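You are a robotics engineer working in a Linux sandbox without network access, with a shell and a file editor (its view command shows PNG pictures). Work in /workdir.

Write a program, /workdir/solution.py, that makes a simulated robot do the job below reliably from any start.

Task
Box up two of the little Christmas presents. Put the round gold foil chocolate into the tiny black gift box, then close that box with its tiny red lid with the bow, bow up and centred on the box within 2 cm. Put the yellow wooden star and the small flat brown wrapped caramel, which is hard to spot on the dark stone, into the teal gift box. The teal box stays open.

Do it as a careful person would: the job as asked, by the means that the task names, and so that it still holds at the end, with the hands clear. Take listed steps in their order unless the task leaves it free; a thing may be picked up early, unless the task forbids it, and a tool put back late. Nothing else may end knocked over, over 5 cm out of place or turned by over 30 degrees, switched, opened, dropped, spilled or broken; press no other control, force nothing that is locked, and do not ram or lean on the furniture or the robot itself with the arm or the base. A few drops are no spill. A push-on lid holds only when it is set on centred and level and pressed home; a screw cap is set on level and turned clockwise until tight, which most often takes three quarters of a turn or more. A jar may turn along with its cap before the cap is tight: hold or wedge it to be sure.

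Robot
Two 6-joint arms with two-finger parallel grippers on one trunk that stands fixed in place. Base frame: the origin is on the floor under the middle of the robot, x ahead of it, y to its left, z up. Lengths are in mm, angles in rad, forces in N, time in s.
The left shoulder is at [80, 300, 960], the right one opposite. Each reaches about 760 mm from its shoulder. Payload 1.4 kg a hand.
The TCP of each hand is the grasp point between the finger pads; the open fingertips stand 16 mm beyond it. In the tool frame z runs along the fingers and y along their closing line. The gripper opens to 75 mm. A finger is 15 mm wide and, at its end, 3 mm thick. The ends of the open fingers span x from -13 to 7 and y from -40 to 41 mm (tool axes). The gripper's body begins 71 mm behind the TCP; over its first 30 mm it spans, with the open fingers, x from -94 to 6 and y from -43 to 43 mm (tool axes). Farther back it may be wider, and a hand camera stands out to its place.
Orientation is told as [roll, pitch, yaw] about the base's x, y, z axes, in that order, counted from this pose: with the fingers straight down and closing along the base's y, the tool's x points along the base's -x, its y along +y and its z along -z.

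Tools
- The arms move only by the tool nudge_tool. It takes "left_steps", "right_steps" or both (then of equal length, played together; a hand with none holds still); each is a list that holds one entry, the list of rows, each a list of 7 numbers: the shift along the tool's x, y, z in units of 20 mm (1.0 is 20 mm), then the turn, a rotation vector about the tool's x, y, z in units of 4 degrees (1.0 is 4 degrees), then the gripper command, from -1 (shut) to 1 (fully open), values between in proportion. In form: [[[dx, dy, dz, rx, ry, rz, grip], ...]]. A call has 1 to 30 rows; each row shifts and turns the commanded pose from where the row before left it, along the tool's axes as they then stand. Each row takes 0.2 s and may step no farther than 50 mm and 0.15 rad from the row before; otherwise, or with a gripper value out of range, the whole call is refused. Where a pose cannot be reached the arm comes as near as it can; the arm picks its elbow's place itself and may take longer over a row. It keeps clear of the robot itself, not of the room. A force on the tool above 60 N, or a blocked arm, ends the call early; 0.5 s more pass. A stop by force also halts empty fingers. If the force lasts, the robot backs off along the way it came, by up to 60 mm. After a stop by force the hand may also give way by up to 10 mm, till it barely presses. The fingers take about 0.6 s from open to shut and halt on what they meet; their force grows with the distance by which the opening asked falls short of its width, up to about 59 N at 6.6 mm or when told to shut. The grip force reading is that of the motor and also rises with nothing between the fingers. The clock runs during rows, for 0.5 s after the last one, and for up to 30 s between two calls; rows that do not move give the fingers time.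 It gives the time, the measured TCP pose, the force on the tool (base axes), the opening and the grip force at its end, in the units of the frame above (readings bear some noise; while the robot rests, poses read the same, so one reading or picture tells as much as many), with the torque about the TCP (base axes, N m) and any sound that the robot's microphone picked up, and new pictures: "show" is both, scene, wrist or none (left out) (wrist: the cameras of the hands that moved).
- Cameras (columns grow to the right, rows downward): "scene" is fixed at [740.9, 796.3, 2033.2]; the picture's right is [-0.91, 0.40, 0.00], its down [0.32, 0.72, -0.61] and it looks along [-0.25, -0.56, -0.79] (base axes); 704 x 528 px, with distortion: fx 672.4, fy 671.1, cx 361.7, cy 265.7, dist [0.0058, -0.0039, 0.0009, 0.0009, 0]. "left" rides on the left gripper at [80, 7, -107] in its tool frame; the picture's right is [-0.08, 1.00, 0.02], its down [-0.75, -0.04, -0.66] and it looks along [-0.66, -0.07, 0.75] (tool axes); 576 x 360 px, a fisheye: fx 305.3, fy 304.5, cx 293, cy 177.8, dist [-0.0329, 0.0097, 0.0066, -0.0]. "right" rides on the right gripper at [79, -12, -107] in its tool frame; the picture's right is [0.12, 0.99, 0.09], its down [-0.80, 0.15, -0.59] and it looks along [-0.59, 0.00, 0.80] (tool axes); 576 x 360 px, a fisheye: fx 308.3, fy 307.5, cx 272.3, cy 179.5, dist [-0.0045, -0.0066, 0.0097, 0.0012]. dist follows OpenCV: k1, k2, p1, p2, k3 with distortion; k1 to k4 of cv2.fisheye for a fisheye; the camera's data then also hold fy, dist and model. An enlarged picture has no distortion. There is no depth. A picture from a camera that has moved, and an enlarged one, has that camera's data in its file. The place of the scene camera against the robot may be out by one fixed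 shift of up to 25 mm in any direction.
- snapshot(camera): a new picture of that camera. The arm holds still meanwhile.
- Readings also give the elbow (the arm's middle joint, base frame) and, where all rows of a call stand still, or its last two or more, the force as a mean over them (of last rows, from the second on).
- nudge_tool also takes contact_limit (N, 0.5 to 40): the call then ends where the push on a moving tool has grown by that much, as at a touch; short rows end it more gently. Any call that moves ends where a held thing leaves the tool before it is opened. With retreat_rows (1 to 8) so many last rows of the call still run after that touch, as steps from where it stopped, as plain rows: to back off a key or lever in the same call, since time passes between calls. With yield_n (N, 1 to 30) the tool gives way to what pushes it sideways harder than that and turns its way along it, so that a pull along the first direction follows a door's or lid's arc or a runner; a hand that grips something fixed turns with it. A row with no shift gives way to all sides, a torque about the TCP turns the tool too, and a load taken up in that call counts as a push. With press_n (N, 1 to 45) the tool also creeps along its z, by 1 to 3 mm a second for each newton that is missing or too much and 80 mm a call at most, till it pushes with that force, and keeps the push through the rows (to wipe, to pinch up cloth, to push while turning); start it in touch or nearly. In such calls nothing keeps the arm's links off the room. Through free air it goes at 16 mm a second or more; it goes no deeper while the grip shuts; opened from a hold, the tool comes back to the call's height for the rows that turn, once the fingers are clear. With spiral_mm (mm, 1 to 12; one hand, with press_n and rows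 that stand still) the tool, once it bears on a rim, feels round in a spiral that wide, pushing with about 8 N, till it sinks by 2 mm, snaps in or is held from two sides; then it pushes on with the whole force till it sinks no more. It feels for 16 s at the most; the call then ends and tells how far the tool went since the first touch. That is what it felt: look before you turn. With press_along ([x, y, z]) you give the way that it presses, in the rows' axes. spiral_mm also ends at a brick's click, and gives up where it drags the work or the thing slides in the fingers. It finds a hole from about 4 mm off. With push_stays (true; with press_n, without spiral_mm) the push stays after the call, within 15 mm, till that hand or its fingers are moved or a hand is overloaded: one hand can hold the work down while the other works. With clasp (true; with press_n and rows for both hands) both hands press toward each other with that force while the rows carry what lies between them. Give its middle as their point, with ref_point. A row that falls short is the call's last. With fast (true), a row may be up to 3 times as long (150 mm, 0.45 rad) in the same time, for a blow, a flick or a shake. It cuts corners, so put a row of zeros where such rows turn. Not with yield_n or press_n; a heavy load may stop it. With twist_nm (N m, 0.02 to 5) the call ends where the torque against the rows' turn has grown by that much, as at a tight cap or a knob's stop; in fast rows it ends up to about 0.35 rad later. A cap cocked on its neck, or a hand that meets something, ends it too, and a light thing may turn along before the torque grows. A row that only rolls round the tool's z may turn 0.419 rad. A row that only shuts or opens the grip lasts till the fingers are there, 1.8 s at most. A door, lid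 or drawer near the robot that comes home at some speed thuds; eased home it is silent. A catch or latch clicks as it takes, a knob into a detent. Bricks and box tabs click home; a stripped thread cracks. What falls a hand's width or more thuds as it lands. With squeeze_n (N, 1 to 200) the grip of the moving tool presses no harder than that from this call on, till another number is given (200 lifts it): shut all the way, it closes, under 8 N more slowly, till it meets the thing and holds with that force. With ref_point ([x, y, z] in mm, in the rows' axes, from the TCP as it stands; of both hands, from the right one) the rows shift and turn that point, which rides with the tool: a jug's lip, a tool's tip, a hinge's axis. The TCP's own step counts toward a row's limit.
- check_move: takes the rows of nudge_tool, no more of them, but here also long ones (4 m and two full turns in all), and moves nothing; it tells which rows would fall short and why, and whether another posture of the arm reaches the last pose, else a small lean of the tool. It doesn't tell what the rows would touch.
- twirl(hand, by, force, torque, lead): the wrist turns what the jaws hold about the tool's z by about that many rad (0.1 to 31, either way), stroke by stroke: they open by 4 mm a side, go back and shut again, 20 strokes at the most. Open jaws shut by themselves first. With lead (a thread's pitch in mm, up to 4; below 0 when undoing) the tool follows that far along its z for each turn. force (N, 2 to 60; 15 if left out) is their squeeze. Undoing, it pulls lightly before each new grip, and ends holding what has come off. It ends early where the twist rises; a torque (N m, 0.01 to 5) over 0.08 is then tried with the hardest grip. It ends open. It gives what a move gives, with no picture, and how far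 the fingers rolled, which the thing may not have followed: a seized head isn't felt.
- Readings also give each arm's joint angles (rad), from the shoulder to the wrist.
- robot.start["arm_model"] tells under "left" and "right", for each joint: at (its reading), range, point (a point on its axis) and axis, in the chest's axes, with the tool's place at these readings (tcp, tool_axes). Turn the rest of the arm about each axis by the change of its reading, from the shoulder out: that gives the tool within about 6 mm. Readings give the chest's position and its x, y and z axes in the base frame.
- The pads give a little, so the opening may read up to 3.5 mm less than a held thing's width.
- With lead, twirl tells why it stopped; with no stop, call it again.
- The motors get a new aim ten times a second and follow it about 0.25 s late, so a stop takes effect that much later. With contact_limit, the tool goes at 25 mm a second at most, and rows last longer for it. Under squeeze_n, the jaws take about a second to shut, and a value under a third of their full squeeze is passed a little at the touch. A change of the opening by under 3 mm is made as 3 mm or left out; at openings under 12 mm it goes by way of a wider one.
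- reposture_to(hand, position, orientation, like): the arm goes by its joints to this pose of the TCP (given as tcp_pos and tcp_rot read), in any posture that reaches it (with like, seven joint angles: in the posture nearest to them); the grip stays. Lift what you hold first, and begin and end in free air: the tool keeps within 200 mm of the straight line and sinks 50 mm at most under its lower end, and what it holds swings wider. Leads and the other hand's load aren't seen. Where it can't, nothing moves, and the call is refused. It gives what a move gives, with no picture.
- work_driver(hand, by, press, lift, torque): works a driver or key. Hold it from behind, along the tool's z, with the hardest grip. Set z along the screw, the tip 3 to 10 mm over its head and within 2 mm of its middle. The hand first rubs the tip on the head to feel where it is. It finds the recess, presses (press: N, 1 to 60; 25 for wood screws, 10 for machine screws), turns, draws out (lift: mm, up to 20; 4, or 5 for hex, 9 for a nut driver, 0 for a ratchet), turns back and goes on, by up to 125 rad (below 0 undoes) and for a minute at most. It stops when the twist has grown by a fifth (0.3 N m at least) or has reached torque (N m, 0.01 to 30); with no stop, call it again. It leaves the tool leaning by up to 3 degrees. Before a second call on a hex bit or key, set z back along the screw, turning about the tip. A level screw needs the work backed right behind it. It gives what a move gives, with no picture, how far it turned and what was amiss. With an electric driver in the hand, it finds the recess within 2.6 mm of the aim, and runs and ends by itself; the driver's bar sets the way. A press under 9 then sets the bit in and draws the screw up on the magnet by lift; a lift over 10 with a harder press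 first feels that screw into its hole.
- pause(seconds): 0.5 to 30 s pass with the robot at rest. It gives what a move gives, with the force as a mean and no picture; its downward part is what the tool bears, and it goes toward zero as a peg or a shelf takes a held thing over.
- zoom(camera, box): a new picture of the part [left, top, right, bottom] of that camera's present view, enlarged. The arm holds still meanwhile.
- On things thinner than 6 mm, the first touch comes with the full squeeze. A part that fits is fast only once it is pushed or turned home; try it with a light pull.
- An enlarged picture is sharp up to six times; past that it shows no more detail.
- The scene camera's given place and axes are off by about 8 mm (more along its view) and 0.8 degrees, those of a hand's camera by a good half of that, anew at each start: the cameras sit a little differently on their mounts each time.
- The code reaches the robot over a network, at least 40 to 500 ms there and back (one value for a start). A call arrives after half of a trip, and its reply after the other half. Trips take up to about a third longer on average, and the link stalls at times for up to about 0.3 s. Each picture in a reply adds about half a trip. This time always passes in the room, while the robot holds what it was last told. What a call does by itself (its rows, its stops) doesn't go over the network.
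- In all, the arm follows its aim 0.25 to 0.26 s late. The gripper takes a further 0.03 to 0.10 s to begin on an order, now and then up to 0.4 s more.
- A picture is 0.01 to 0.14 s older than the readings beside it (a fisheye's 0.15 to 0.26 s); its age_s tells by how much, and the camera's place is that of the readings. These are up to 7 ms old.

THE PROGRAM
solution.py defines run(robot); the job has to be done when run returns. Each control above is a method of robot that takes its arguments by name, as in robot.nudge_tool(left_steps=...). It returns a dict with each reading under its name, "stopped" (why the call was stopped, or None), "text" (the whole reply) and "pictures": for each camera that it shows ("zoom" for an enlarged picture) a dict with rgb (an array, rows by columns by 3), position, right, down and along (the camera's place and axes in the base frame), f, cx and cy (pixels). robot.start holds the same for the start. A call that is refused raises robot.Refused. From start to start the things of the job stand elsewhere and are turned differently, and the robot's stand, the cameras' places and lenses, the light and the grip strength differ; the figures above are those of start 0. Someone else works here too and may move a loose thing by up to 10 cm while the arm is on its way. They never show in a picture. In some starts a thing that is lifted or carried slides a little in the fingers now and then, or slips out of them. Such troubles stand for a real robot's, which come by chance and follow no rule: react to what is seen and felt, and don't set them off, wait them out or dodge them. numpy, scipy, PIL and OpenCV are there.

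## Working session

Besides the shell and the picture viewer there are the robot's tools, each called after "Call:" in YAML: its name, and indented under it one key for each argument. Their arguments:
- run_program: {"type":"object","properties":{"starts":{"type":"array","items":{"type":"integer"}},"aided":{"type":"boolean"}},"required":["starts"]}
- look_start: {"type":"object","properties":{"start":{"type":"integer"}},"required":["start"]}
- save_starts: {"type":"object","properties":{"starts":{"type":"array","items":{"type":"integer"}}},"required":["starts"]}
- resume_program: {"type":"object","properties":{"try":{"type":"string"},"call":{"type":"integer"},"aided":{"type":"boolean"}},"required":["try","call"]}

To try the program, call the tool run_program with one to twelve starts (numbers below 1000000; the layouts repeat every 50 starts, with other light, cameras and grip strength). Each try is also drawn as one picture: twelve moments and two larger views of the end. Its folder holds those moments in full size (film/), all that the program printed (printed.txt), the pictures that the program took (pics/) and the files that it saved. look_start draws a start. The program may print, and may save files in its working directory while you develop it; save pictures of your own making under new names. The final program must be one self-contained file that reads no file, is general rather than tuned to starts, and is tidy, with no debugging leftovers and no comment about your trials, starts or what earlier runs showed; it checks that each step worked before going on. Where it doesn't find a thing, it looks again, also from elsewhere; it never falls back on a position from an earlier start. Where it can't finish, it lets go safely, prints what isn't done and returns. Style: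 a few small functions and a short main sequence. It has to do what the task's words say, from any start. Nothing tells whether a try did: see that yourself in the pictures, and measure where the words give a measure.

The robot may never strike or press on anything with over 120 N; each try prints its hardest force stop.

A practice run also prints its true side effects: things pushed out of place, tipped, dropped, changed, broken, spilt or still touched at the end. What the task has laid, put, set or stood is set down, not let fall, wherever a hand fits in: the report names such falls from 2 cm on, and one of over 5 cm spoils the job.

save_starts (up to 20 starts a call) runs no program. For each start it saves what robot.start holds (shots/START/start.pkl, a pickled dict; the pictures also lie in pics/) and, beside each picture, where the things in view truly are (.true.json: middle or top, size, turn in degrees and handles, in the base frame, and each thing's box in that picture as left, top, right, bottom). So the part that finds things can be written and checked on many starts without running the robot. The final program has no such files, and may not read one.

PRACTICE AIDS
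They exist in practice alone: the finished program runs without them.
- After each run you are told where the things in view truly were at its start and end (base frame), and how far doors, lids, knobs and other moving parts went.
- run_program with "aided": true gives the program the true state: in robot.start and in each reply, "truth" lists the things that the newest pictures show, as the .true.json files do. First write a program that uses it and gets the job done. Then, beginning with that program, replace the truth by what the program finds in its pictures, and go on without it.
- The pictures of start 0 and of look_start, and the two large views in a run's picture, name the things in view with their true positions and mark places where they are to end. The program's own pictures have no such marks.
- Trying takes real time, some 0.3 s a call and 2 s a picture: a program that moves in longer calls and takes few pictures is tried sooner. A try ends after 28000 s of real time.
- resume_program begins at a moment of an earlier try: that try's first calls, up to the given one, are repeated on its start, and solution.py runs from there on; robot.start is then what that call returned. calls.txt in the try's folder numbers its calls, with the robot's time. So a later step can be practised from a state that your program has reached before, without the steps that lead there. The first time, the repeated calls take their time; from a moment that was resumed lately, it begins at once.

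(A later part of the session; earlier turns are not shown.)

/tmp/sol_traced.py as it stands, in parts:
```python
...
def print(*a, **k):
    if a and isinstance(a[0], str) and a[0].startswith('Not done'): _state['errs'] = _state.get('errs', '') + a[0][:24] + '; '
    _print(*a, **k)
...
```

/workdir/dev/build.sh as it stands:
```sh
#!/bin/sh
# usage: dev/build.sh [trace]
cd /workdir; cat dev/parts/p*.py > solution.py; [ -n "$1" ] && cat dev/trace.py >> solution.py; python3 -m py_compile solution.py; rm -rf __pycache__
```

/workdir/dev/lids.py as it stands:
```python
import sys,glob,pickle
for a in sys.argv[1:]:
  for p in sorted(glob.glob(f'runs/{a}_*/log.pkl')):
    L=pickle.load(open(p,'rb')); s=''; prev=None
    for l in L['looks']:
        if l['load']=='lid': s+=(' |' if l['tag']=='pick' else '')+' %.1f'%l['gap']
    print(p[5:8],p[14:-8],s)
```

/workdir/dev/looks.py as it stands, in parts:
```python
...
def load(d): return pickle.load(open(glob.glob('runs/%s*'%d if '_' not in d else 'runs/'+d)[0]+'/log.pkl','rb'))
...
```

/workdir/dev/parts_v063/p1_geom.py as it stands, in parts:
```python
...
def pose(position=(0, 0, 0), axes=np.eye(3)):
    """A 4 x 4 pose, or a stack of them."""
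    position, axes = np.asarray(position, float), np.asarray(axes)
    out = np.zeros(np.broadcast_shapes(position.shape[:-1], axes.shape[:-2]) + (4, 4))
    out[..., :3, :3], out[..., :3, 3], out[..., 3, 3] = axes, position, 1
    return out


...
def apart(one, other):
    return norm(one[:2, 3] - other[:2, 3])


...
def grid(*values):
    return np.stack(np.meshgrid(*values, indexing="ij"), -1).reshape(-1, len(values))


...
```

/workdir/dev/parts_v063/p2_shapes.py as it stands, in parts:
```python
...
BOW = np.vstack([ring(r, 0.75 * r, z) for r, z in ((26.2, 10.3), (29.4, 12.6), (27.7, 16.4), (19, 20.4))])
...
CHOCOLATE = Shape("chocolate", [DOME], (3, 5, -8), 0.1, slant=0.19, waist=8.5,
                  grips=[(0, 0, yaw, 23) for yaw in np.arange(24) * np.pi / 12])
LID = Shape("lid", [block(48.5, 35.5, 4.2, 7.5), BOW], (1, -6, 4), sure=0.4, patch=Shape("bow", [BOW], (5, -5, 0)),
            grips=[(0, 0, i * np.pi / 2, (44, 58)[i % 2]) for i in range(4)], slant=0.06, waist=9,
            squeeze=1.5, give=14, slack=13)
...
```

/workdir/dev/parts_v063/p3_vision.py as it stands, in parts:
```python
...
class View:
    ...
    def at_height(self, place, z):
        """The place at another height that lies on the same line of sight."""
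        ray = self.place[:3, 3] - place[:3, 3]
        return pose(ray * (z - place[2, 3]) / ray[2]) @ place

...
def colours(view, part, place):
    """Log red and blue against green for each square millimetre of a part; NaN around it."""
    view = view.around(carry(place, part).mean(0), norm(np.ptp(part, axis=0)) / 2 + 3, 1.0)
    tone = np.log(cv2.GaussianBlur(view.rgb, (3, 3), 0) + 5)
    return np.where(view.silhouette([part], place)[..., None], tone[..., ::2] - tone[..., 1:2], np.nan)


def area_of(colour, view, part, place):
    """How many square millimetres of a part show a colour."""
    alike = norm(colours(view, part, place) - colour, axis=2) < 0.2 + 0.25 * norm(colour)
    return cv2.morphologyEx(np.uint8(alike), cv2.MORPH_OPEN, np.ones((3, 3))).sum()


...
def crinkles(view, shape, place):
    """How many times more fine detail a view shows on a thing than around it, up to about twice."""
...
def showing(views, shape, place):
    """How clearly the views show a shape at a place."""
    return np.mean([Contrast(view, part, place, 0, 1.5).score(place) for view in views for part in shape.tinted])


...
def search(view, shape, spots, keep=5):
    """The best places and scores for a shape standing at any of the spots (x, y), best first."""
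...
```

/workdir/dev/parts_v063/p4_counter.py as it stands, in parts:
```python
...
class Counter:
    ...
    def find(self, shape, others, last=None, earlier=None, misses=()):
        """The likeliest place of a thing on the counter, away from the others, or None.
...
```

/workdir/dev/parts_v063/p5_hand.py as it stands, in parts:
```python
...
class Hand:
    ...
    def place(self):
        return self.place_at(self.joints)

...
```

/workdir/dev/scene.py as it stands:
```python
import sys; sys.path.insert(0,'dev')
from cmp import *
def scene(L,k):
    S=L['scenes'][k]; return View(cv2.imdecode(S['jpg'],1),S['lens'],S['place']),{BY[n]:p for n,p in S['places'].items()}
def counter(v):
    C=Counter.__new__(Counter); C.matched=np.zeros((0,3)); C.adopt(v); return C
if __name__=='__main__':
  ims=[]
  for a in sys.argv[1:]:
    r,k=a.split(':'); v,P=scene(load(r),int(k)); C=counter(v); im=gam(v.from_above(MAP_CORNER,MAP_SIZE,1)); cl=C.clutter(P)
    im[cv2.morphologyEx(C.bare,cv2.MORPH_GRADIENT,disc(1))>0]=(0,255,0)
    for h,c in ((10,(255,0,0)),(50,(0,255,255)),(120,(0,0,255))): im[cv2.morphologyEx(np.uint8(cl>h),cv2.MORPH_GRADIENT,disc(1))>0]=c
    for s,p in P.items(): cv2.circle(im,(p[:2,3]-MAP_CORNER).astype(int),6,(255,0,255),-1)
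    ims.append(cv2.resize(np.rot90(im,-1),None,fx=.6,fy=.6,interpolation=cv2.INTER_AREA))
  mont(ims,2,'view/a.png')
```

```bash
cd /workdir && python - <<'E'
import sys; sys.path.insert(0,'dev'); from ed import ed
ed('p7','''        if not shape.glossy and showing([view], shape, place) > 0.4:
            return True
        if shape.glossy and any(apart(place, doubted) < 5 for doubted in self.doubted):    # found there once more
            return True
''','''        found_again = any(apart(place, doubted) < 5 for doubted in self.doubted)
        if found_again if shape.glossy else showing([view], shape, place) > 0.4:
            return True
''','''        if likeness is None:
            return shape.glossy or search(view, shape, place[:2, 3] + grid(*[np.arange(-12, 13, 3)] * 2), 1)[0][1] > 0.3
        return likeness > 0.25
''','''        if likeness is not None:
            return likeness > 0.25
        if found_again or shape.glossy or shape is CHOCOLATE and crinkles(view, shape, place) > 2:
            return True
        return search(view, shape, place[:2, 3] + grid(*[np.arange(-12, 13, 3)] * 2), 1)[0][1] > 0.3
''')
E
dev/build.sh t; python -c "import solution"; python dev/lids.py 059 063 | cut -c1-60 | tr '\n' ';'
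```

```text
059 101  38.8 38.8 38.8 38.8 53.3 53.3 53.3 53.3 53.3 53.3 5;059 152  53.5 53.5 53.5 53.5 53.5 53.5;059 153  37.5 37.5 37.5 37.5 37.5 37.5 37.5;059 154  33.8 33.8 33.8 33.8;059 157  51.0 51.0 51.0 51.0 51.0;059 160  55.2 55.2 55.2 55.2 55.2 55.2 55.2 55.2;059 161  46.0 46.0 46.0 46.0 46.0 46.0 46.0;059 163  37.8 37.8 37.8 37.8;059 165  54.0 54.0 54.0 54.0;059 166  53.3 53.3 53.3 53.3 37.8 37.8 37.8 37.8 37.8 37.8 3;059 167  53.7 53.7 53.7 53.7 37.7 37.7 37.7 37.7;059 170  38.9 38.9 38.9 38.9;063 166  36.1 36.1 36.1 36.1 53.1 53.1 53.1 53.1;063 171  39.8 39.8 39.8 39.8 42.4 42.4 42.4 42.4;063 173  53.5 53.5 53.5 53.5 41.4 41.4 41.4 41.4;063 174  53.0 53.0 53.0 53.0;063 175  41.1 41.1 41.1 41.1;063 176  53.6 53.3 53.3 53.6 52.5 52.5 52.5 52.5;063 177  54.2 54.2 54.2 54.2;063 178  38.3 38.3 38.3 38.3 51.6 51.6 51.6 51.6;063 179  40.7 40.7 40.7 40.7;063 181  55.4 55.4 55.4 55.4 55.4 55.4 55.4 55.4;063 182  36.0 36.0 36.0 36.0;063 183  52.1 52.1 52.1 52.1 41.6 41.6 41.6 41.6;
```

Call:
run_program:
  starts: [175,184,185,186,187,188,189,200,201,202,203,222]

```text
start 175: the program ran to its end; ended at 357 s after 226 calls; force stops 0; side effects: none; picture: runs/064_start175/film.png
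truly, at the start (base frame, mm): foil chocolate middle [581.0, 32.0, 917.0], turned 140.0 degrees; small gift box middle [516.0, -203.0, 922.0], turned -10.0 degrees; lid with a bow middle [462.0, -353.0, 918.0], turned -103.0 degrees; wooden star middle [494.0, 428.0, 917.0], turned 40.0 degrees; gift box middle [464.0, 257.0, 940.0], turned 61.0 degrees; wrapped caramel middle [473.0, 111.0, 918.0], turned 169.0 degrees; front packing tape middle [681.0, -255.0, 994.0], turned -84.0 degrees; mug middle [608.0, 372.0, 958.0], turned -101.0 degrees
truly, at the end (base frame, mm): foil chocolate middle [518.0, -203.0, 921.0], turned 119.0 degrees; small gift box middle [516.0, -203.0, 922.0], turned -10.0 degrees; lid with a bow middle [517.0, -203.0, 943.0], turned -10.0 degrees; wooden star middle [469.0, 251.0, 921.0], turned -47.0 degrees; gift box middle [464.0, 257.0, 940.0], turned 61.0 degrees; wrapped caramel middle [469.0, 257.0, 938.0], turned 127.0 degrees; box lid middle [567.0, -678.0, 930.0], turned -61.0 degrees; mug middle [608.0, 372.0, 958.0], turned -101.0 degrees
truly, parts that move: top kitchen chest drawer slides from 0 (shut) to 585 (open) mm: 0 at the start, 0 to 0 on the way, 0 at the end; second kitchen chest drawer slides from 0 (shut) to 585 (open) mm: 0 at the start, 0 to 0 on the way, 0 at the end
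                                                                                                                                                                                                                                                                                                                                                                                                                                                                                                                                                                                                                                                                                                                                                                                                                                                                                                                                                                                                                                                                                                                                                                                                                                                                                                                                                                                                                                                                                                                                                                                                                                                                                                                                                                                                                                                                                                                                                                                                                                                                                                                                                                                                                                                                                                                                                                                                                                                                                                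                                                                           real 563 s cpu 61 mb 263

start 184: the program ran to its end; ended at 361 s after 239 calls; force stops 0; side effects: none; picture: runs/064_start184/film.png
truly, at the start (base frame, mm): foil chocolate middle [590.0, -214.0, 911.0], turned -126.0 degrees; small gift box middle [596.0, 32.0, 916.0], turned 173.0 degrees; lid with a bow middle [527.0, -316.0, 912.0], turned 30.0 degrees; wooden star middle [557.0, 413.0, 911.0], turned -52.0 degrees; gift box middle [559.0, 236.0, 934.0], turned -134.0 degrees; wrapped caramel middle [491.0, 82.0, 912.0], turned 150.0 degrees; front packing tape middle [739.0, -257.0, 988.0], turned -88.0 degrees; mug middle [727.0, 406.0, 952.0], turned -145.0 degrees
truly, at the end (base frame, mm): foil chocolate middle [594.0, 35.0, 915.0], turned -26.0 degrees; small gift box middle [596.0, 32.0, 916.0], turned 173.0 degrees; lid with a bow middle [597.0, 33.0, 939.0], turned -3.0 degrees; wooden star middle [571.0, 239.0, 915.0], turned -58.0 degrees; gift box middle [559.0, 236.0, 934.0], turned -134.0 degrees; wrapped caramel middle [552.0, 238.0, 932.0], turned 107.0 degrees
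truly, parts that move: top kitchen chest drawer slides from 0 (shut) to 585 (open) mm: 0 at the start, 0 to 0 on the way, 0 at the end; second kitchen chest drawer slides from 0 (shut) to 585 (open) mm: 0 at the start, 0 to 0 on the way, 0 at the end
                                                                                                                                                                                                                                                                                                                                                                                                                                                                                                                                                                                                                                                                                                                                                                                                                                                                                                                                                                                                                                                                                                                                                                                                                                                                                                                                                                                                                                                                                                                                                                                                                                                                                                                                                                                                                                                                                                                                                                                                                                                                                                                                                                                                                                    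                                                                                                                                                                                                                                                                                                                                       real 640 s cpu 95 mb 258

start 185: the program ran to its end; ended at 315 s after 220 calls; force stops 0; side effects: none; picture: runs/064_start185/film.png
truly, at the start (base frame, mm): foil chocolate middle [498.0, -12.0, 914.0], turned -22.0 degrees; small gift box middle [522.0, -204.0, 919.0], turned 48.0 degrees; lid with a bow middle [683.0, -327.0, 915.0], turned 169.0 degrees; wooden star middle [538.0, 307.0, 913.0], turned -115.0 degrees; gift box middle [708.0, 144.0, 936.0], turned -150.0 degrees; wrapped caramel middle [609.0, 39.0, 915.0], turned 81.0 degrees; front packing tape middle [751.0, -309.0, 990.0], turned -88.0 degrees; box lid middle [602.0, -639.0, 926.0], turned -122.0 degrees; mug middle [804.0, 281.0, 954.0], turned -142.0 degrees; marker pen middle [803.0, -109.0, 914.0], turned -98.0 degrees
truly, at the end (base frame, mm): foil chocolate middle [524.0, -206.0, 918.0], turned -86.0 degrees; small gift box middle [523.0, -204.0, 919.0], turned 48.0 degrees; lid with a bow middle [524.0, -203.0, 940.0], turned -132.0 degrees; wooden star middle [713.0, 140.0, 917.0], turned -147.0 degrees; gift box middle [708.0, 143.0, 936.0], turned -151.0 degrees; wrapped caramel middle [710.0, 142.0, 935.0], turned 106.0 degrees
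truly, parts that move: top kitchen chest drawer slides from 0 (shut) to 585 (open) mm: 0 at the start, 0 to 0 on the way, 0 at the end; second kitchen chest drawer slides from 0 (shut) to 585 (open) mm: 0 at the start, 0 to 0 on the way, 0 at the end
                                                                                                                                                                                                                                                                                                                                                                                                                                                                                                                                                                                                                                                                                                                                                                                                                                                                                                                                                                                                                                                                                                                                                                                                                                                                                                                                                                                                                                                                                                                                                                                                                                                                                                                                                                                                                                                                                                                                                                                                                                                                                                                                                                                                                                    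                                                                                                                                                                                                                                                                                                                                       real 475 s cpu 53 mb 259

start 186: the program ran to its end; ended at 742 s after 442 calls; force stops 0; side effects: ring box lid was dropped, not set down; picture: runs/064_start186/film.png
truly, at the start (base frame, mm): foil chocolate middle [592.0, -66.0, 913.0], turned 165.0 degrees; small gift box middle [489.0, 10.0, 918.0], turned -87.0 degrees; lid with a bow middle [461.0, 381.0, 914.0], turned -60.0 degrees; wooden star middle [490.0, -294.0, 912.0], turned -47.0 degrees; gift box middle [516.0, 255.0, 935.0], turned 31.0 degrees; wrapped caramel middle [584.0, 104.0, 914.0], turned -162.0 degrees; box lid middle [464.0, -587.0, 925.0], turned -84.0 degrees; front packing tape middle [635.0, -286.0, 989.0], turned -94.0 degrees; mug middle [694.0, 391.0, 954.0], turned -152.0 degrees; teaspoon middle [751.0, 188.0, 908.0], turned -150.0 degrees; marker pen middle [705.0, -92.0, 913.0], turned -104.0 degrees
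truly, at the end (base frame, mm): foil chocolate middle [487.0, 12.0, 917.0], turned 154.0 degrees; small gift box middle [489.0, 10.0, 918.0], turned -87.0 degrees; lid with a bow middle [485.0, 259.0, 922.0], turned 126.0 degrees; wooden star middle [525.0, 266.0, 930.0], turned -71.0 degrees; gift box middle [516.0, 256.0, 935.0], turned 31.0 degrees; wrapped caramel middle [541.0, 251.0, 940.0], turned -87.0 degrees; box lid middle [464.0, -587.0, 925.0], turned -84.0 degrees
truly, parts that move: top kitchen chest drawer slides from 0 (shut) to 585 (open) mm: 0 at the start, 0 to 0 on the way, 0 at the end; second kitchen chest drawer slides from 0 (shut) to 585 (open) mm: 0 at the start, 0 to 0 on the way, 0 at the end
                                                                                                                                                                                                                                                                                                                                                                                                                                                                                                                                                                                                                                                                                                                                                                                                                                                                                                                                                                                                                                                                                                                                                                                                                                                                                                                                                                                                                                                                                                                                                                                                                                                                                                                             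                                                                                                                                                                                                                                                                                                                                                                                                                                                                                                                  Not done: the lid is not;  #116 the lid has left the fingers; #147 the lid is nowhere to be seen; #175 the lid is nowhere to be seen; #203 the lid is nowhere to be seen; #231 the lid is nowhere to be seen; #259 the lid is nowhere to be seen; #287 the lid is nowhere to be seen; #344 the star is not where it was;  real 1176 s cpu 165 mb 316

start 187: the program ran to its end; ended at 370 s after 244 calls; force stops 0; side effects: none; picture: runs/064_start187/film.png
truly, at the start (base frame, mm): foil chocolate middle [580.0, -157.0, 928.0], turned -144.0 degrees; small gift box middle [433.0, -46.0, 933.0], turned -46.0 degrees; lid with a bow middle [434.0, -398.0, 929.0], turned 54.0 degrees; wooden star middle [429.0, 345.0, 927.0], turned 165.0 degrees; gift box middle [630.0, 166.0, 950.0], turned 3.0 degrees; wrapped caramel middle [420.0, 34.0, 929.0], turned 164.0 degrees; front packing tape middle [643.0, -286.0, 1004.0], turned -89.0 degrees; box lid middle [509.0, -669.0, 940.0], turned -95.0 degrees; top kitchen chest drawer middle [651.0, 11.0, 787.0], slid to 0.0 (shut 0.0, open 585.0); mug middle [723.0, 313.0, 969.0], turned -78.0 degrees; marker pen middle [699.0, -87.0, 928.0], turned -99.0 degrees
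truly, at the end (base frame, mm): foil chocolate middle [511.0, 8.0, 932.0], turned -135.0 degrees; small gift box middle [510.0, 7.0, 933.0], turned -46.0 degrees; lid with a bow middle [511.0, 8.0, 954.0], turned 134.0 degrees; wooden star middle [632.0, 164.0, 931.0], turned -143.0 degrees; gift box middle [631.0, 168.0, 950.0], turned 2.0 degrees; wrapped caramel middle [631.0, 165.0, 949.0], turned 67.0 degrees; box lid middle [509.0, -669.0, 940.0], turned -95.0 degrees
truly, parts that move: top kitchen chest drawer slides from 0 (shut) to 585 (open) mm: 0 at the start, 0 to 0 on the way, 0 at the end; second kitchen chest drawer slides from 0 (shut) to 585 (open) mm: 0 at the start, 0 to 0 on the way, 0 at the end
                                                                                                                                                                                                                                                                                                                                                                                                                                                                                                                                                                                                                                                                                                                                                                                                                                                                                                                                                                                                                                                                                                                                                                                                                                                                                                                                                                                                                                                                                                                                                                                                                                                                                                                                 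                                                                                                                                                                                                                                                                                                                                                                                                                                                                                                                                                                                                                                                                                                                                                                                                  #188 the caramel has left the fingers;  real 577 s cpu 69 mb 261

start 188: the program ran to its end; ended at 305 s after 227 calls; force stops 0; side effects: none; picture: runs/064_start188/film.png
truly, at the start (base frame, mm): foil chocolate middle [457.0, -135.0, 913.0], turned 172.0 degrees; small gift box middle [393.0, -241.0, 918.0], turned -113.0 degrees; lid with a bow middle [515.0, -433.0, 914.0], turned 60.0 degrees; wooden star middle [407.0, 323.0, 912.0], turned 176.0 degrees; gift box middle [417.0, 143.0, 935.0], turned -6.0 degrees; wrapped caramel middle [519.0, -25.0, 914.0], turned 82.0 degrees; box lid middle [411.0, -752.0, 925.0], turned -136.0 degrees; mug middle [645.0, 212.0, 953.0], turned -161.0 degrees; front packing tape middle [597.0, -376.0, 989.0], turned -92.0 degrees
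truly, at the end (base frame, mm): foil chocolate middle [395.0, -241.0, 917.0], turned 130.0 degrees; small gift box middle [393.0, -241.0, 918.0], turned -113.0 degrees; lid with a bow middle [395.0, -242.0, 939.0], turned 67.0 degrees; wooden star middle [414.0, 139.0, 916.0], turned 121.0 degrees; gift box middle [418.0, 142.0, 935.0], turned -5.0 degrees; wrapped caramel middle [420.0, 137.0, 934.0], turned 61.0 degrees; box lid middle [411.0, -752.0, 925.0], turned -136.0 degrees
truly, parts that move: top kitchen chest drawer slides from 0 (shut) to 585 (open) mm: 0 at the start, 0 to 0 on the way, 0 at the end; second kitchen chest drawer slides from 0 (shut) to 585 (open) mm: 0 at the start, 0 to 0 on the way, 0 at the end
                                                                                                                                                                                                                                                                                                                                                                                                                                                                                                                                                                                                                                                                                                                                                                                                                                                                                                                                                                                                                                                                                                                                                                                                                                                                                                                                                                                                                                                                                                                                                                                                                                                                                                                        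                                                                                                                                                                                                                                                                                                                                                                                                                                                                                                                                                                                                                                                                                                                                                                                                                                                   real 511 s cpu 62 mb 259

start 189: the program ran to its end; ended at 485 s after 346 calls; force stops 0; side effects: none; picture: runs/064_start189/film.png
truly, at the start (base frame, mm): foil chocolate middle [486.0, -204.0, 919.0], turned -91.0 degrees; small gift box middle [526.0, 286.0, 924.0], turned -26.0 degrees; lid with a bow middle [622.0, -316.0, 920.0], turned -74.0 degrees; wooden star middle [476.0, -455.0, 919.0], turned 122.0 degrees; gift box middle [644.0, 143.0, 942.0], turned 110.0 degrees; wrapped caramel middle [512.0, 55.0, 920.0], turned 166.0 degrees; mug middle [767.0, 310.0, 960.0], turned -86.0 degrees; front packing tape middle [704.0, -362.0, 996.0], turned -94.0 degrees; box lid middle [564.0, -657.0, 932.0], turned -106.0 degrees
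truly, at the end (base frame, mm): small gift box middle [526.0, 286.0, 924.0], turned -26.0 degrees; lid with a bow middle [526.0, 285.0, 945.0], turned -26.0 degrees; gift box middle [644.0, 143.0, 942.0], turned 110.0 degrees; wrapped caramel middle [643.0, 144.0, 940.0], turned 84.0 degrees; box lid middle [564.0, -657.0, 932.0], turned -106.0 degrees
truly, parts that move: top kitchen chest drawer slides from 0 (shut) to 585 (open) mm: 0 at the start, 0 to 0 on the way, 0 at the end; second kitchen chest drawer slides from 0 (shut) to 585 (open) mm: 0 at the start, 0 to 0 on the way, 0 at the end
                                                                                                                                                                                                                                                                                                                                                                                                                                                                                                                                                                                                                                                                                                                                                                                                                                                                                                                                                                                                                                                                                                                                                                                                                                                                                                                                                                                                                                                                                                                                                                                                                                                                                                                                                                                                                                                             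                                                                                                                                                                                                                                                                                                                                                                                                                                                                                                                                                                                                                                                                                                             real 737 s cpu 105 mb 283

start 200: the program ran to its end; ended at 539 s after 361 calls; force stops 0; side effects: none; picture: runs/064_start200/film.png
truly, at the start (base frame, mm): foil chocolate middle [480.0, -80.0, 916.0], turned 161.0 degrees; small gift box middle [488.0, -278.0, 920.0], turned 175.0 degrees; lid with a bow middle [508.0, 446.0, 917.0], turned -14.0 degrees; wooden star middle [508.0, -342.0, 915.0], turned -27.0 degrees; gift box middle [621.0, 153.0, 938.0], turned 111.0 degrees; wrapped caramel middle [443.0, 124.0, 916.0], turned 32.0 degrees; box lid middle [421.0, -604.0, 928.0], turned -131.0 degrees; front packing tape middle [620.0, -271.0, 992.0], turned -95.0 degrees
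truly, at the end (base frame, mm): foil chocolate middle [490.0, -279.0, 920.0], turned -153.0 degrees; small gift box middle [489.0, -280.0, 920.0], turned 174.0 degrees; lid with a bow middle [488.0, -283.0, 944.0], turned -8.0 degrees; wooden star middle [619.0, 157.0, 919.0], turned -69.0 degrees; gift box middle [621.0, 153.0, 938.0], turned 111.0 degrees; wrapped caramel middle [620.0, 151.0, 936.0], turned 82.0 degrees; box lid middle [421.0, -604.0, 928.0], turned -131.0 degrees
truly, parts that move: top kitchen chest drawer slides from 0 (shut) to 585 (open) mm: 0 at the start, 0 to 0 on the way, 0 at the end; second kitchen chest drawer slides from 0 (shut) to 585 (open) mm: 0 at the start, 0 to 0 on the way, 0 at the end
                                                                                                                                                                                                                                                                                                                                                                                                                                                                                                                                                                                                                                                                                                                                                                                                                                                                                                                                                                                                                                                                                                                                                                                                                                                                                                                                                                                                                                                                                                                                                                                                                                                                                                                       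                                                                                                                                                                                                                                                                                                                                                                                                                                                                                                                                                                                                                                                                                                                                                                                                               #223 the star is not where it was;  real 774 s cpu 115 mb 285

start 201: the program ran to its end; ended at 425 s after 293 calls; force stops 0; side effects: none; picture: runs/064_start201/film.png
truly, at the start (base frame, mm): foil chocolate middle [714.0, -298.0, 925.0], turned -177.0 degrees; small gift box middle [603.0, -65.0, 930.0], turned 114.0 degrees; lid with a bow middle [659.0, -400.0, 926.0], turned -34.0 degrees; wooden star middle [569.0, 319.0, 924.0], turned 111.0 degrees; gift box middle [696.0, 118.0, 947.0], turned 14.0 degrees; wrapped caramel middle [525.0, 126.0, 926.0], turned -39.0 degrees; front packing tape middle [793.0, -362.0, 1001.0], turned -84.0 degrees; marker pen middle [831.0, -159.0, 925.0], turned -94.0 degrees; mug middle [738.0, 307.0, 965.0], turned -148.0 degrees
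truly, at the end (base frame, mm): foil chocolate middle [603.0, -66.0, 929.0], turned -159.0 degrees; small gift box middle [603.0, -65.0, 930.0], turned 114.0 degrees; lid with a bow middle [603.0, -64.0, 953.0], turned -68.0 degrees; wooden star middle [689.0, 118.0, 928.0], turned 68.0 degrees; gift box middle [696.0, 118.0, 947.0], turned 14.0 degrees; wrapped caramel middle [696.0, 122.0, 946.0], turned -90.0 degrees
truly, parts that move: top kitchen chest drawer slides from 0 (shut) to 585 (open) mm: 0 at the start, 0 to 0 on the way, 0 at the end; second kitchen chest drawer slides from 0 (shut) to 585 (open) mm: 0 at the start, 0 to 0 on the way, 0 at the end
                                                                                                                                                                                                                                                                                                                                                                                                                                                                                                                                                                                                                                                                                                                                                                                                                                                                                                                                                                                                                                                                                                                                                                                                                                                                                                                                                                                                                                                                                                                                                                                                                                                                                                                                                                                        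                                                                                                                                                                                                                                                                                                                                                                                                                                                                                                                                                                                                                                                                                                                                              #188 the star is not where it was;  real 678 s cpu 102 mb 276

start 202: the program ran to its end; ended at 454 s after 287 calls; force stops 0; side effects: none; picture: runs/064_start202/film.png
truly, at the start (base frame, mm): foil chocolate middle [488.0, -154.0, 925.0], turned 132.0 degrees; small gift box middle [495.0, -269.0, 930.0], turned 74.0 degrees; lid with a bow middle [582.0, -159.0, 926.0], turned -53.0 degrees; wooden star middle [677.0, 332.0, 924.0], turned -57.0 degrees; gift box middle [556.0, 210.0, 947.0], turned -34.0 degrees; wrapped caramel middle [587.0, -28.0, 926.0], turned 101.0 degrees; front packing tape middle [709.0, -320.0, 1001.0], turned -93.0 degrees; mug middle [798.0, 255.0, 965.0], turned -140.0 degrees; box lid middle [580.0, -636.0, 937.0], turned -88.0 degrees; teaspoon middle [823.0, 127.0, 920.0], turned -147.0 degrees
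truly, at the end (base frame, mm): foil chocolate middle [496.0, -268.0, 929.0], turned 112.0 degrees; small gift box middle [495.0, -269.0, 930.0], turned 74.0 degrees; lid with a bow middle [495.0, -270.0, 953.0], turned -105.0 degrees; wooden star middle [558.0, 203.0, 928.0], turned -122.0 degrees; gift box middle [556.0, 210.0, 947.0], turned -34.0 degrees; wrapped caramel middle [557.0, 207.0, 946.0], turned 118.0 degrees
truly, parts that move: top kitchen chest drawer slides from 0 (shut) to 585 (open) mm: 0 at the start, 0 to 0 on the way, 0 at the end; second kitchen chest drawer slides from 0 (shut) to 585 (open) mm: 0 at the start, 0 to 0 on the way, 0 at the end; filter tap handle turns from 0 (shut) to 90 (open) degrees: -0 at the start, -0 to -0 on the way, -0 at the end
                                                                                                                                                                                                                                                                                                                                                                                                                                                                                                                                                                                                                                                                                                                                                                                                                                                                                                                                                                                                                                                                                                                                                                                                                                                                                                                                                                                                                                                                                                                                                                                                                                                                  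                                                                                                                                                                                                                                                                                                                                                                                                                                                                                                                                                                                                                                                                                                                                                                                                                                                                   #152 the star has left the fingers;  real 744 s cpu 139 mb 282

start 203: the program ran to its end; ended at 521 s after 290 calls; force stops 0; side effects: none; picture: runs/064_start203/film.png
truly, at the start (base frame, mm): foil chocolate middle [530.0, -177.0, 919.0], turned -47.0 degrees; small gift box middle [498.0, -419.0, 924.0], turned 139.0 degrees; lid with a bow middle [442.0, -177.0, 920.0], turned 48.0 degrees; wooden star middle [445.0, 259.0, 919.0], turned 51.0 degrees; gift box middle [487.0, 126.0, 942.0], turned 76.0 degrees; wrapped caramel middle [516.0, -48.0, 920.0], turned 66.0 degrees; front packing tape middle [619.0, -409.0, 996.0], turned -95.0 degrees; marker pen middle [695.0, -217.0, 919.0], turned -105.0 degrees; top kitchen chest drawer middle [657.0, -114.0, 779.0], slid to 0.0 (shut 0.0, open 585.0); mug middle [681.0, 182.0, 960.0], turned -154.0 degrees; marker cap middle [744.0, -232.0, 919.0], turned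 -105.0 degrees
truly, at the end (base frame, mm): foil chocolate middle [464.0, -498.0, 923.0], turned 41.0 degrees; small gift box middle [464.0, -502.0, 924.0], turned 139.0 degrees; lid with a bow middle [465.0, -501.0, 947.0], turned -42.0 degrees; wooden star middle [490.0, 126.0, 923.0], turned -33.0 degrees; gift box middle [487.0, 126.0, 942.0], turned 76.0 degrees; wrapped caramel middle [487.0, 124.0, 940.0], turned 136.0 degrees; box lid middle [475.0, -707.0, 932.0], turned -67.0 degrees; front packing tape middle [619.0, -409.0, 996.0], turned -95.0 degrees
truly, parts that move: top kitchen chest drawer slides from 0 (shut) to 585 (open) mm: 0 at the start, 0 to 0 on the way, 0 at the end; second kitchen chest drawer slides from 0 (shut) to 585 (open) mm: 0 at the start, 0 to 0 on the way, 0 at the end
                                                                                                                                                                                                                                                                                                                                                                                                                                                                                                                                                                                                                                                                                                                                                                                                                                                                                                                                                                                                                                                                                                                                                                                                                                                                                                                                                                                                                                                                                                                                                                                                                                 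                                                                                                                                                                                                                                                                                                                                                                                                                                                                                                                                                                                                                                                                                                                                                                                                                                                                                                 #73 the black box is not where it was;  real 786 s cpu 140 mb 269

start 222: the program ran to its end; ended at 772 s after 474 calls; force stops 0; side effects: wooden star was let fall 3 cm into its place; picture: runs/064_start222/film.png
truly, at the start (base frame, mm): foil chocolate middle [562.0, -88.0, 911.0], turned -82.0 degrees; small gift box middle [506.0, -119.0, 915.0], turned 87.0 degrees; lid with a bow middle [590.0, -250.0, 912.0], turned 21.0 degrees; wooden star middle [696.0, 254.0, 910.0], turned -8.0 degrees; gift box middle [759.0, 118.0, 933.0], turned 90.0 degrees; wrapped caramel middle [603.0, 59.0, 911.0], turned 120.0 degrees; box lid middle [553.0, -626.0, 923.0], turned -61.0 degrees; front packing tape middle [748.0, -252.0, 987.0], turned -97.0 degrees
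truly, at the end (base frame, mm): foil chocolate middle [506.0, -118.0, 915.0], turned -100.0 degrees; small gift box middle [506.0, -119.0, 915.0], turned 87.0 degrees; lid with a bow middle [506.0, -120.0, 936.0], turned 87.0 degrees; wooden star middle [756.0, 120.0, 914.0], turned -65.0 degrees; gift box middle [758.0, 118.0, 933.0], turned 91.0 degrees; wrapped caramel middle [760.0, 121.0, 931.0], turned 113.0 degrees; box lid middle [553.0, -626.0, 923.0], turned -61.0 degrees
truly, parts that move: top kitchen chest drawer slides from 0 (shut) to 585 (open) mm: 0 at the start, 0 to 0 on the way, 0 at the end; second kitchen chest drawer slides from 0 (shut) to 585 (open) mm: 0 at the start, 0 to 0 on the way, 0 at the end
                                                                                                                                                                                                                                                                                                                                                                                                                                                                                                                                                                                                                                                                                                                                                                                                                                                                                                                                                                                                                                                                                                                                                                                                                                                                                                                                                                                                                                                                                                                                                                                                                                                                                                                         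                                                                                                                                                                                                                                                                                                                                                                                                                                                                                                                                                                                             Not done: the lid is not;  #241 the lid is nowhere to be seen; #269 the lid is nowhere to be seen; #297 the lid is nowhere to be seen; #325 the lid is nowhere to be seen; #353 the lid is nowhere to be seen; #381 the lid is nowhere to be seen;  real 948 s cpu 135 mb 315
```

```bash
cd /workdir; cp -r dev/parts dev/parts_v064; grep -B14 -m1 SETBACK runs/064_start186/printed.txt | cut -c1-130; echo; grep -B26 -m1 SETBACK runs/064_start222/printed.txt | grep -v "look[0-9]* .*t[12]. reg" | cut -c1-250 | head -16; python dev/scene.py 064_start186:1 064_start222:4
```

```text
      look26 [463.9 373.3 80.7 y-148 t37] reg 61 [ 1.8 -1.2 -0.5]
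    confirm lid () wrist 0.55
      look27 [465.3 374.1 59.7 y-149 t34] reg 70 [ 0.6 -1.4  0.4]
      look28 [463.8 374.8 47.6 y-149 t32] reg 56 [ 0.3 -0.4  0. ]
    confirm lid () wrist 0.57
#106 touch_down . left [461.8 375.7 20.2 y-151 t28]
      look29 [461.2 376.5 21.1 y-151 t28] reg 32 [-0.2  0.2  0. ]
    grip 0.0 -> gap 53.2 force 1.1 [461.3 376.0 20.8 y-151 t28]
    grip 53.2 -> gap 53.7 force 0.2 [461.0 376.6 20.6 y-151 t28]
      area [ 1.4 -0.6] 825
      look30 [462.7 376.7 44.8 y-150 t31] reg 52 [ 0.2  0.7 -0.6]
#114 seat . left black box
    best_seat . left black box -> [-0.0 -0.0 27.0 y-0 t0]
      area [ 1.4 -0.6] 0
SETBACK #116 the lid has left the fingers

    confirm teal box 0.708 wrist 0.35
#204 touch_down . left [776.9 118.9 71.2 y178 t74]
#208 release . left 5 77.1
    grip 49.0 -> gap 48.6 force 0.0 [777.0 118.1 69.5 y178 t74]
#213 take_stock .
    search teal box (([767.3 119.0 0.0 y0 t0] 0.631) ([767.3 119.1 0.0 y0 t0] 0.628))
    search star (([735.6 -477.6 0.0 y67 t0] 0.32) ([746.5 -487.0 0.0 y18 t0] 0.263))
    search lid (([498.8 -155.1 0.0 y35 t0] 0.333) ([497.4 -141.3 0.0 y85 t0] 0.3))
    search black box (([817.5 151.6 0.0 y88 t0] 0.488) ([517.3 -114.2 0.0 y82 t0] 0.421))
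    search chocolate (([457.5 -390.3 0.0 y11 t0] 0.468) ([735.8 -350.2 0.0 y-4 t0] 0.453))
    search caramel (([613.5 60.8 0.0 y13 t0] 0.689) ([496.0 -124.5 0.0 y61 t0] 0.528))
  stock teal box[767.3 119.1 0.0 y0 t0] star*[764.3 120.1 0.0 y-48 t0] black box[817.5 151.6 0.0 y88 t0] chocolate*[817.5 151.6 0.0 y88 t0] caramel[614.5 61.3 0.0 y14 t0]
#223 look_around . lid
      look51 [555.4 379.8 119.3 y-170 t36] reg 67 [-1.3  0.5  1.3]
      look52 [579.8 212.9 106.2 y171 t39] reg 126 [-0.1  0.4 -0.5]
      look53 [560.6 41.1 104.7 y119 t47] reg 78 [-0.  -0.3 -1.3]
```

View /workdir/view/a.png

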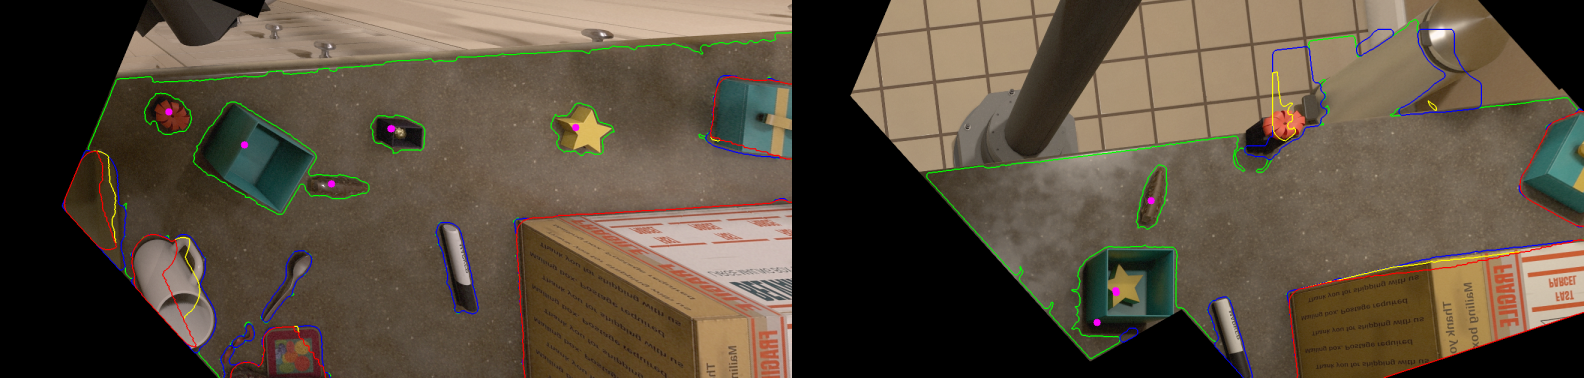

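```bash
cd /workdir; cat > /tmp/la.py <<'E'
import sys,glob; sys.path.insert(0,'dev')
from scene import *
T=[];F=[];Z=[]
for p in sorted(glob.glob('runs/0[456]*/log.pkl')):
    L=load(p[5:-8]); q=None
    for k in range(len(L['scenes'])):
        S=L['scenes'][k]
        if q is None and 'lid' in S['places'] and S['places']['lid'][2,3]>10:
            q=S['places']['lid']; c=S['colours']['lid']; Z.append(area_of(c,scene(L,k-1)[0],BOW,q))
            for v in (scene(L,k)[0],scene(L,len(L['scenes'])-1)[0]):
                T.append(area_of(c,v,BOW,q))
                if T[-1]<900 or '222' in p: print(p[5:-8],T[-1],np.isfinite(colours(v,BOW,q)[...,0]).sum())
            for a in (0,1.5,3,4.5): F.append(area_of(c,v,BOW,pose((25*np.cos(a),25*np.sin(a),0))@q))
print(np.percentile(T,[0,2,10,50,90]),np.percentile(F,[10,50,90,100]),np.percentile(Z,[50,90,100]))
E
python /tmp/la.py 2>&1 | tail -20
```

```text
051_start137 879 1286
051_start137 882 1286
054_start153 897 1099
064_start222 1268 1415
064_start222 1268 1415
[ 879.   900.3 1096.2 1358.  1692.7] [450.7 572.5 771.9 954. ] [0. 0. 0.]
```

```bash
cd /workdir && python - <<'E'
import sys; sys.path.insert(0,'dev'); from ed import ed
ed('p7','''            tracked, boxed = shape in self.colours and shape in last, shape in self.packed - {LID}
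            expected = None if boxed else last.get(shape)
            place = self.counter.find(shape, self.places, expected, tracked and earlier, self.misses)
''','''            place = self.on_counter(shape, last.get(shape), earlier)
''','''    def is_inside(self''','''    def on_counter(self, shape, last, earlier):
        """The best match on the counter for a thing, given its last place and the view of that time."""
        view, tracked = self.counter.view, shape in self.colours and last is not None
        expected = None if shape in self.packed - {LID} else last
        place = self.counter.find(shape, self.places, expected, tracked and earlier, self.misses)
        if place is None and tracked and shape is LID and area_of(self.colours[LID], view, BOW, last) > 800:
            return view.at_height(last, 0)    # its colour shows where its outline is lost against the room
        return place

    def is_inside(self''')
E
dev/build.sh t; python -c "import solution"
```

```text
(no output)
```

Call:
run_program:
  starts: [222,236,204,205,206,208,209,212,214,215,218,230]

```text
start 222: the program ran to its end; ended at 375 s after 272 calls; force stops 0; side effects: none; picture: runs/065_start222/film.png
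truly, at the start (base frame, mm): foil chocolate middle [562.0, -88.0, 911.0], turned -82.0 degrees; small gift box middle [506.0, -119.0, 915.0], turned 87.0 degrees; lid with a bow middle [590.0, -250.0, 912.0], turned 21.0 degrees; wooden star middle [696.0, 254.0, 910.0], turned -8.0 degrees; gift box middle [759.0, 118.0, 933.0], turned 90.0 degrees; wrapped caramel middle [603.0, 59.0, 911.0], turned 120.0 degrees; box lid middle [553.0, -626.0, 923.0], turned -61.0 degrees; front packing tape middle [748.0, -252.0, 987.0], turned -97.0 degrees
truly, at the end (base frame, mm): foil chocolate middle [503.0, -118.0, 915.0], turned -101.0 degrees; small gift box middle [505.0, -118.0, 915.0], turned 88.0 degrees; lid with a bow middle [505.0, -119.0, 936.0], turned 88.0 degrees; wooden star middle [754.0, 120.0, 914.0], turned -2.0 degrees; gift box middle [757.0, 115.0, 933.0], turned 91.0 degrees; wrapped caramel middle [759.0, 112.0, 931.0], turned 108.0 degrees; box lid middle [553.0, -626.0, 923.0], turned -61.0 degrees
truly, parts that move: top kitchen chest drawer slides from 0 (shut) to 585 (open) mm: 0 at the start, 0 to 0 on the way, 0 at the end; second kitchen chest drawer slides from 0 (shut) to 585 (open) mm: 0 at the start, 0 to 0 on the way, 0 at the end
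                                                                                                                                                                                                                                                                                                                                                                                                                                                                                                                                                                                                                                                                                                                                                                                                                                                                                                                                                                                                                                                                                                                                                                                                                                                                                                                                                                                                                                                                                                                                                                                                                                                                                                                                                                                                                                                                                                                                                                                                                                                                                                                                                                                                                                                                                                                                                                                                                                                                                                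                                                                           real 546 s cpu 63 mb 274

start 236: the program ran to its end; ended at 378 s after 257 calls; force stops 0; side effects: none; picture: runs/065_start236/film.png
truly, at the start (base frame, mm): foil chocolate middle [592.0, -66.0, 913.0], turned 165.0 degrees; small gift box middle [489.0, 10.0, 918.0], turned -87.0 degrees; lid with a bow middle [461.0, 381.0, 914.0], turned -60.0 degrees; wooden star middle [490.0, -294.0, 912.0], turned -47.0 degrees; gift box middle [516.0, 255.0, 935.0], turned 31.0 degrees; wrapped caramel middle [584.0, 104.0, 914.0], turned -162.0 degrees; box lid middle [464.0, -587.0, 925.0], turned -84.0 degrees; front packing tape middle [635.0, -286.0, 989.0], turned -94.0 degrees; mug middle [694.0, 391.0, 954.0], turned -152.0 degrees; teaspoon middle [751.0, 188.0, 908.0], turned -150.0 degrees; marker pen middle [705.0, -92.0, 913.0], turned -104.0 degrees
truly, at the end (base frame, mm): foil chocolate middle [490.0, 10.0, 917.0], turned 175.0 degrees; small gift box middle [489.0, 10.0, 918.0], turned -87.0 degrees; lid with a bow middle [489.0, 10.0, 939.0], turned -87.0 degrees; wooden star middle [519.0, 259.0, 916.0], turned -58.0 degrees; gift box middle [516.0, 255.0, 935.0], turned 31.0 degrees; wrapped caramel middle [521.0, 258.0, 934.0], turned -89.0 degrees; box lid middle [464.0, -587.0, 925.0], turned -84.0 degrees
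truly, parts that move: top kitchen chest drawer slides from 0 (shut) to 585 (open) mm: 0 at the start, 0 to 0 on the way, 0 at the end; second kitchen chest drawer slides from 0 (shut) to 585 (open) mm: 0 at the start, 0 to 0 on the way, 0 at the end
                                                                                                                                                                                                                                                                                                                                                                                                                                                                                                                                                                                                                                                                                                                                                                                                                                                                                                                                                                                                                                                                                                                                                                                                                                                                                                                                                                                                                                                                                                                                                                                                                                                                                                                                                                                                                                                                                                                                                                                                                                                                                                                                                                                                                                    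                                                                                                                                                                                                                                                                                                                                       real 561 s cpu 76 mb 271

start 204: the program ran to its end; ended at 345 s after 213 calls; force stops 0; side effects: none; picture: runs/065_start204/film.png
truly, at the start (base frame, mm): foil chocolate middle [404.0, -180.0, 920.0], turned -55.0 degrees; small gift box middle [521.0, -283.0, 925.0], turned -154.0 degrees; lid with a bow middle [587.0, -178.0, 921.0], turned 49.0 degrees; wooden star middle [511.0, 327.0, 920.0], turned 117.0 degrees; gift box middle [603.0, 95.0, 943.0], turned -172.0 degrees; wrapped caramel middle [414.0, 141.0, 921.0], turned 5.0 degrees; front packing tape middle [648.0, -336.0, 997.0], turned -88.0 degrees; marker pen middle [699.0, -136.0, 920.0], turned -98.0 degrees; top kitchen chest drawer middle [648.0, -39.0, 779.0], slid to 0.0 (shut 0.0, open 585.0); box lid middle [559.0, -657.0, 933.0], turned -116.0 degrees; mug middle [733.0, 335.0, 961.0], turned -88.0 degrees
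truly, at the end (base frame, mm): foil chocolate middle [522.0, -285.0, 924.0], turned -148.0 degrees; small gift box middle [521.0, -283.0, 925.0], turned -154.0 degrees; lid with a bow middle [522.0, -284.0, 946.0], turned 26.0 degrees; wooden star middle [598.0, 90.0, 924.0], turned 91.0 degrees; gift box middle [603.0, 95.0, 943.0], turned -172.0 degrees; wrapped caramel middle [600.0, 95.0, 941.0], turned 72.0 degrees; box lid middle [559.0, -657.0, 933.0], turned -116.0 degrees
truly, parts that move: top kitchen chest drawer slides from 0 (shut) to 585 (open) mm: 0 at the start, 0 to 0 on the way, 0 at the end; second kitchen chest drawer slides from 0 (shut) to 585 (open) mm: 0 at the start, 0 to 0 on the way, 0 at the end; filter tap handle turns from 0 (shut) to 90 (open) degrees: -0 at the start, -0 to -0 on the way, -0 at the end
                                                                                                                                                                                                                                                                                                                                                                                                                                                                                                                                                                                                                                                                                                                                                                                                                                                                                                                                                                                                                                                                                                                                                                                                                                                                                                                                                                                                                                                                                                                                                                                                        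                                                                                                                                                                                                                                                                                                                                                                                                                                                                                                                                                                                                                                                                                                                                                                                                                                                                                                                                                                   real 534 s cpu 83 mb 254

start 205: the program ran to its end; ended at 428 s after 296 calls; force stops 0; side effects: none; picture: runs/065_start205/film.png
truly, at the start (base frame, mm): foil chocolate middle [685.0, -152.0, 921.0], turned -40.0 degrees; small gift box middle [713.0, -365.0, 926.0], turned -33.0 degrees; lid with a bow middle [507.0, 252.0, 922.0], turned -118.0 degrees; wooden star middle [559.0, -246.0, 921.0], turned 46.0 degrees; gift box middle [713.0, 144.0, 944.0], turned 4.0 degrees; wrapped caramel middle [518.0, 8.0, 922.0], turned -142.0 degrees; front packing tape middle [773.0, -361.0, 998.0], turned -85.0 degrees; marker pen middle [814.0, -159.0, 921.0], turned -95.0 degrees; top kitchen chest drawer middle [759.0, -64.0, 781.0], slid to 0.0 (shut 0.0, open 585.0)
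truly, at the end (base frame, mm): foil chocolate middle [714.0, -362.0, 925.0], turned -37.0 degrees; small gift box middle [715.0, -361.0, 926.0], turned -40.0 degrees; lid with a bow middle [715.0, -360.0, 949.0], turned 141.0 degrees; wooden star middle [707.0, 139.0, 925.0], turned 73.0 degrees; gift box middle [714.0, 144.0, 944.0], turned 3.0 degrees; wrapped caramel middle [712.0, 141.0, 942.0], turned -74.0 degrees
truly, parts that move: top kitchen chest drawer slides from 0 (shut) to 585 (open) mm: 0 at the start, 0 to 0 on the way, 0 at the end; second kitchen chest drawer slides from 0 (shut) to 585 (open) mm: 0 at the start, 0 to 0 on the way, 0 at the end
                                                                                                                                                                                                                                                                                                                                                                                                                                                                                                                                                                                                                                                                                                                                                                                                                                                                                                                                                                                                                                                                                                                                                                                                                                                                                                                                                                                                                                                                                                                                                                                                                                                                                                                                                                                       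                                                                                                                                                                                                                                                                                                                                                                                                                                                                                                                                                                                                                                                                                                                                                                                    real 644 s cpu 74 mb 268

start 206: the program ran to its end; ended at 416 s after 293 calls; force stops 0; side effects: none; picture: runs/065_start206/film.png
truly, at the start (base frame, mm): foil chocolate middle [571.0, -342.0, 909.0], turned 16.0 degrees; small gift box middle [425.0, -180.0, 914.0], turned -49.0 degrees; lid with a bow middle [414.0, 192.0, 910.0], turned 23.0 degrees; wooden star middle [539.0, -399.0, 909.0], turned 21.0 degrees; gift box middle [635.0, 60.0, 932.0], turned -7.0 degrees; wrapped caramel middle [419.0, -88.0, 910.0], turned -170.0 degrees; front packing tape middle [643.0, -378.0, 986.0], turned -89.0 degrees; mug middle [694.0, 288.0, 950.0], turned -122.0 degrees; marker pen middle [699.0, -179.0, 909.0], turned -99.0 degrees; top kitchen chest drawer middle [651.0, -80.0, 769.0], slid to 0.0 (shut 0.0, open 585.0); plastic cup middle [694.0, 504.0, 800.0], turned -84.0 degrees
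truly, at the end (base frame, mm): foil chocolate middle [426.0, -181.0, 913.0], turned 64.0 degrees; small gift box middle [425.0, -180.0, 914.0], turned -49.0 degrees; lid with a bow middle [424.0, -180.0, 935.0], turned -49.0 degrees; wooden star middle [627.0, 60.0, 913.0], turned 64.0 degrees; gift box middle [635.0, 60.0, 932.0], turned -7.0 degrees; wrapped caramel middle [635.0, 60.0, 930.0], turned -124.0 degrees
truly, parts that move: top kitchen chest drawer slides from 0 (shut) to 585 (open) mm: 0 at the start, 0 to 0 on the way, 0 at the end; second kitchen chest drawer slides from 0 (shut) to 585 (open) mm: 0 at the start, 0 to 0 on the way, 0 at the end
                                                                                                                                                                                                                                                                                                                                                                                                                                                                                                                                                                                                                                                                                                                                                                                                                                                                                                                                                                                                                                                                                                                                                                                                                                                                                                                                                                                                                                                                                                                                                                                                                                                                                                                                                                                         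                                                                                                                                                                                                                                                                                                                                                                                                                                                                                                                                                                                                                                                                                                                                                                                  real 622 s cpu 78 mb 281

start 208: the program ran to its end; ended at 501 s after 312 calls; force stops 0; side effects: caramel bar was dropped, not set down; wrapped caramel was let fall 8 cm into its place; picture: runs/065_start208/film.png
truly, at the start (base frame, mm): foil chocolate middle [501.0, -145.0, 916.0], turned -64.0 degrees; small gift box middle [496.0, -301.0, 921.0], turned 163.0 degrees; lid with a bow middle [485.0, 329.0, 917.0], turned -137.0 degrees; wooden star middle [423.0, -242.0, 915.0], turned 37.0 degrees; gift box middle [494.0, 214.0, 938.0], turned -21.0 degrees; wrapped caramel middle [427.0, 77.0, 917.0], turned 1.0 degrees; front packing tape middle [624.0, -326.0, 992.0], turned -89.0 degrees; marker pen middle [677.0, -127.0, 916.0], turned -99.0 degrees; mug middle [600.0, 328.0, 956.0], turned -165.0 degrees; top kitchen chest drawer middle [629.0, -29.0, 775.0], slid to 0.0 (shut 0.0, open 585.0); box lid middle [470.0, -646.0, 928.0], turned -135.0 degrees; marker cap middle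 [729.0, -136.0, 915.0], turned -99.0 degrees
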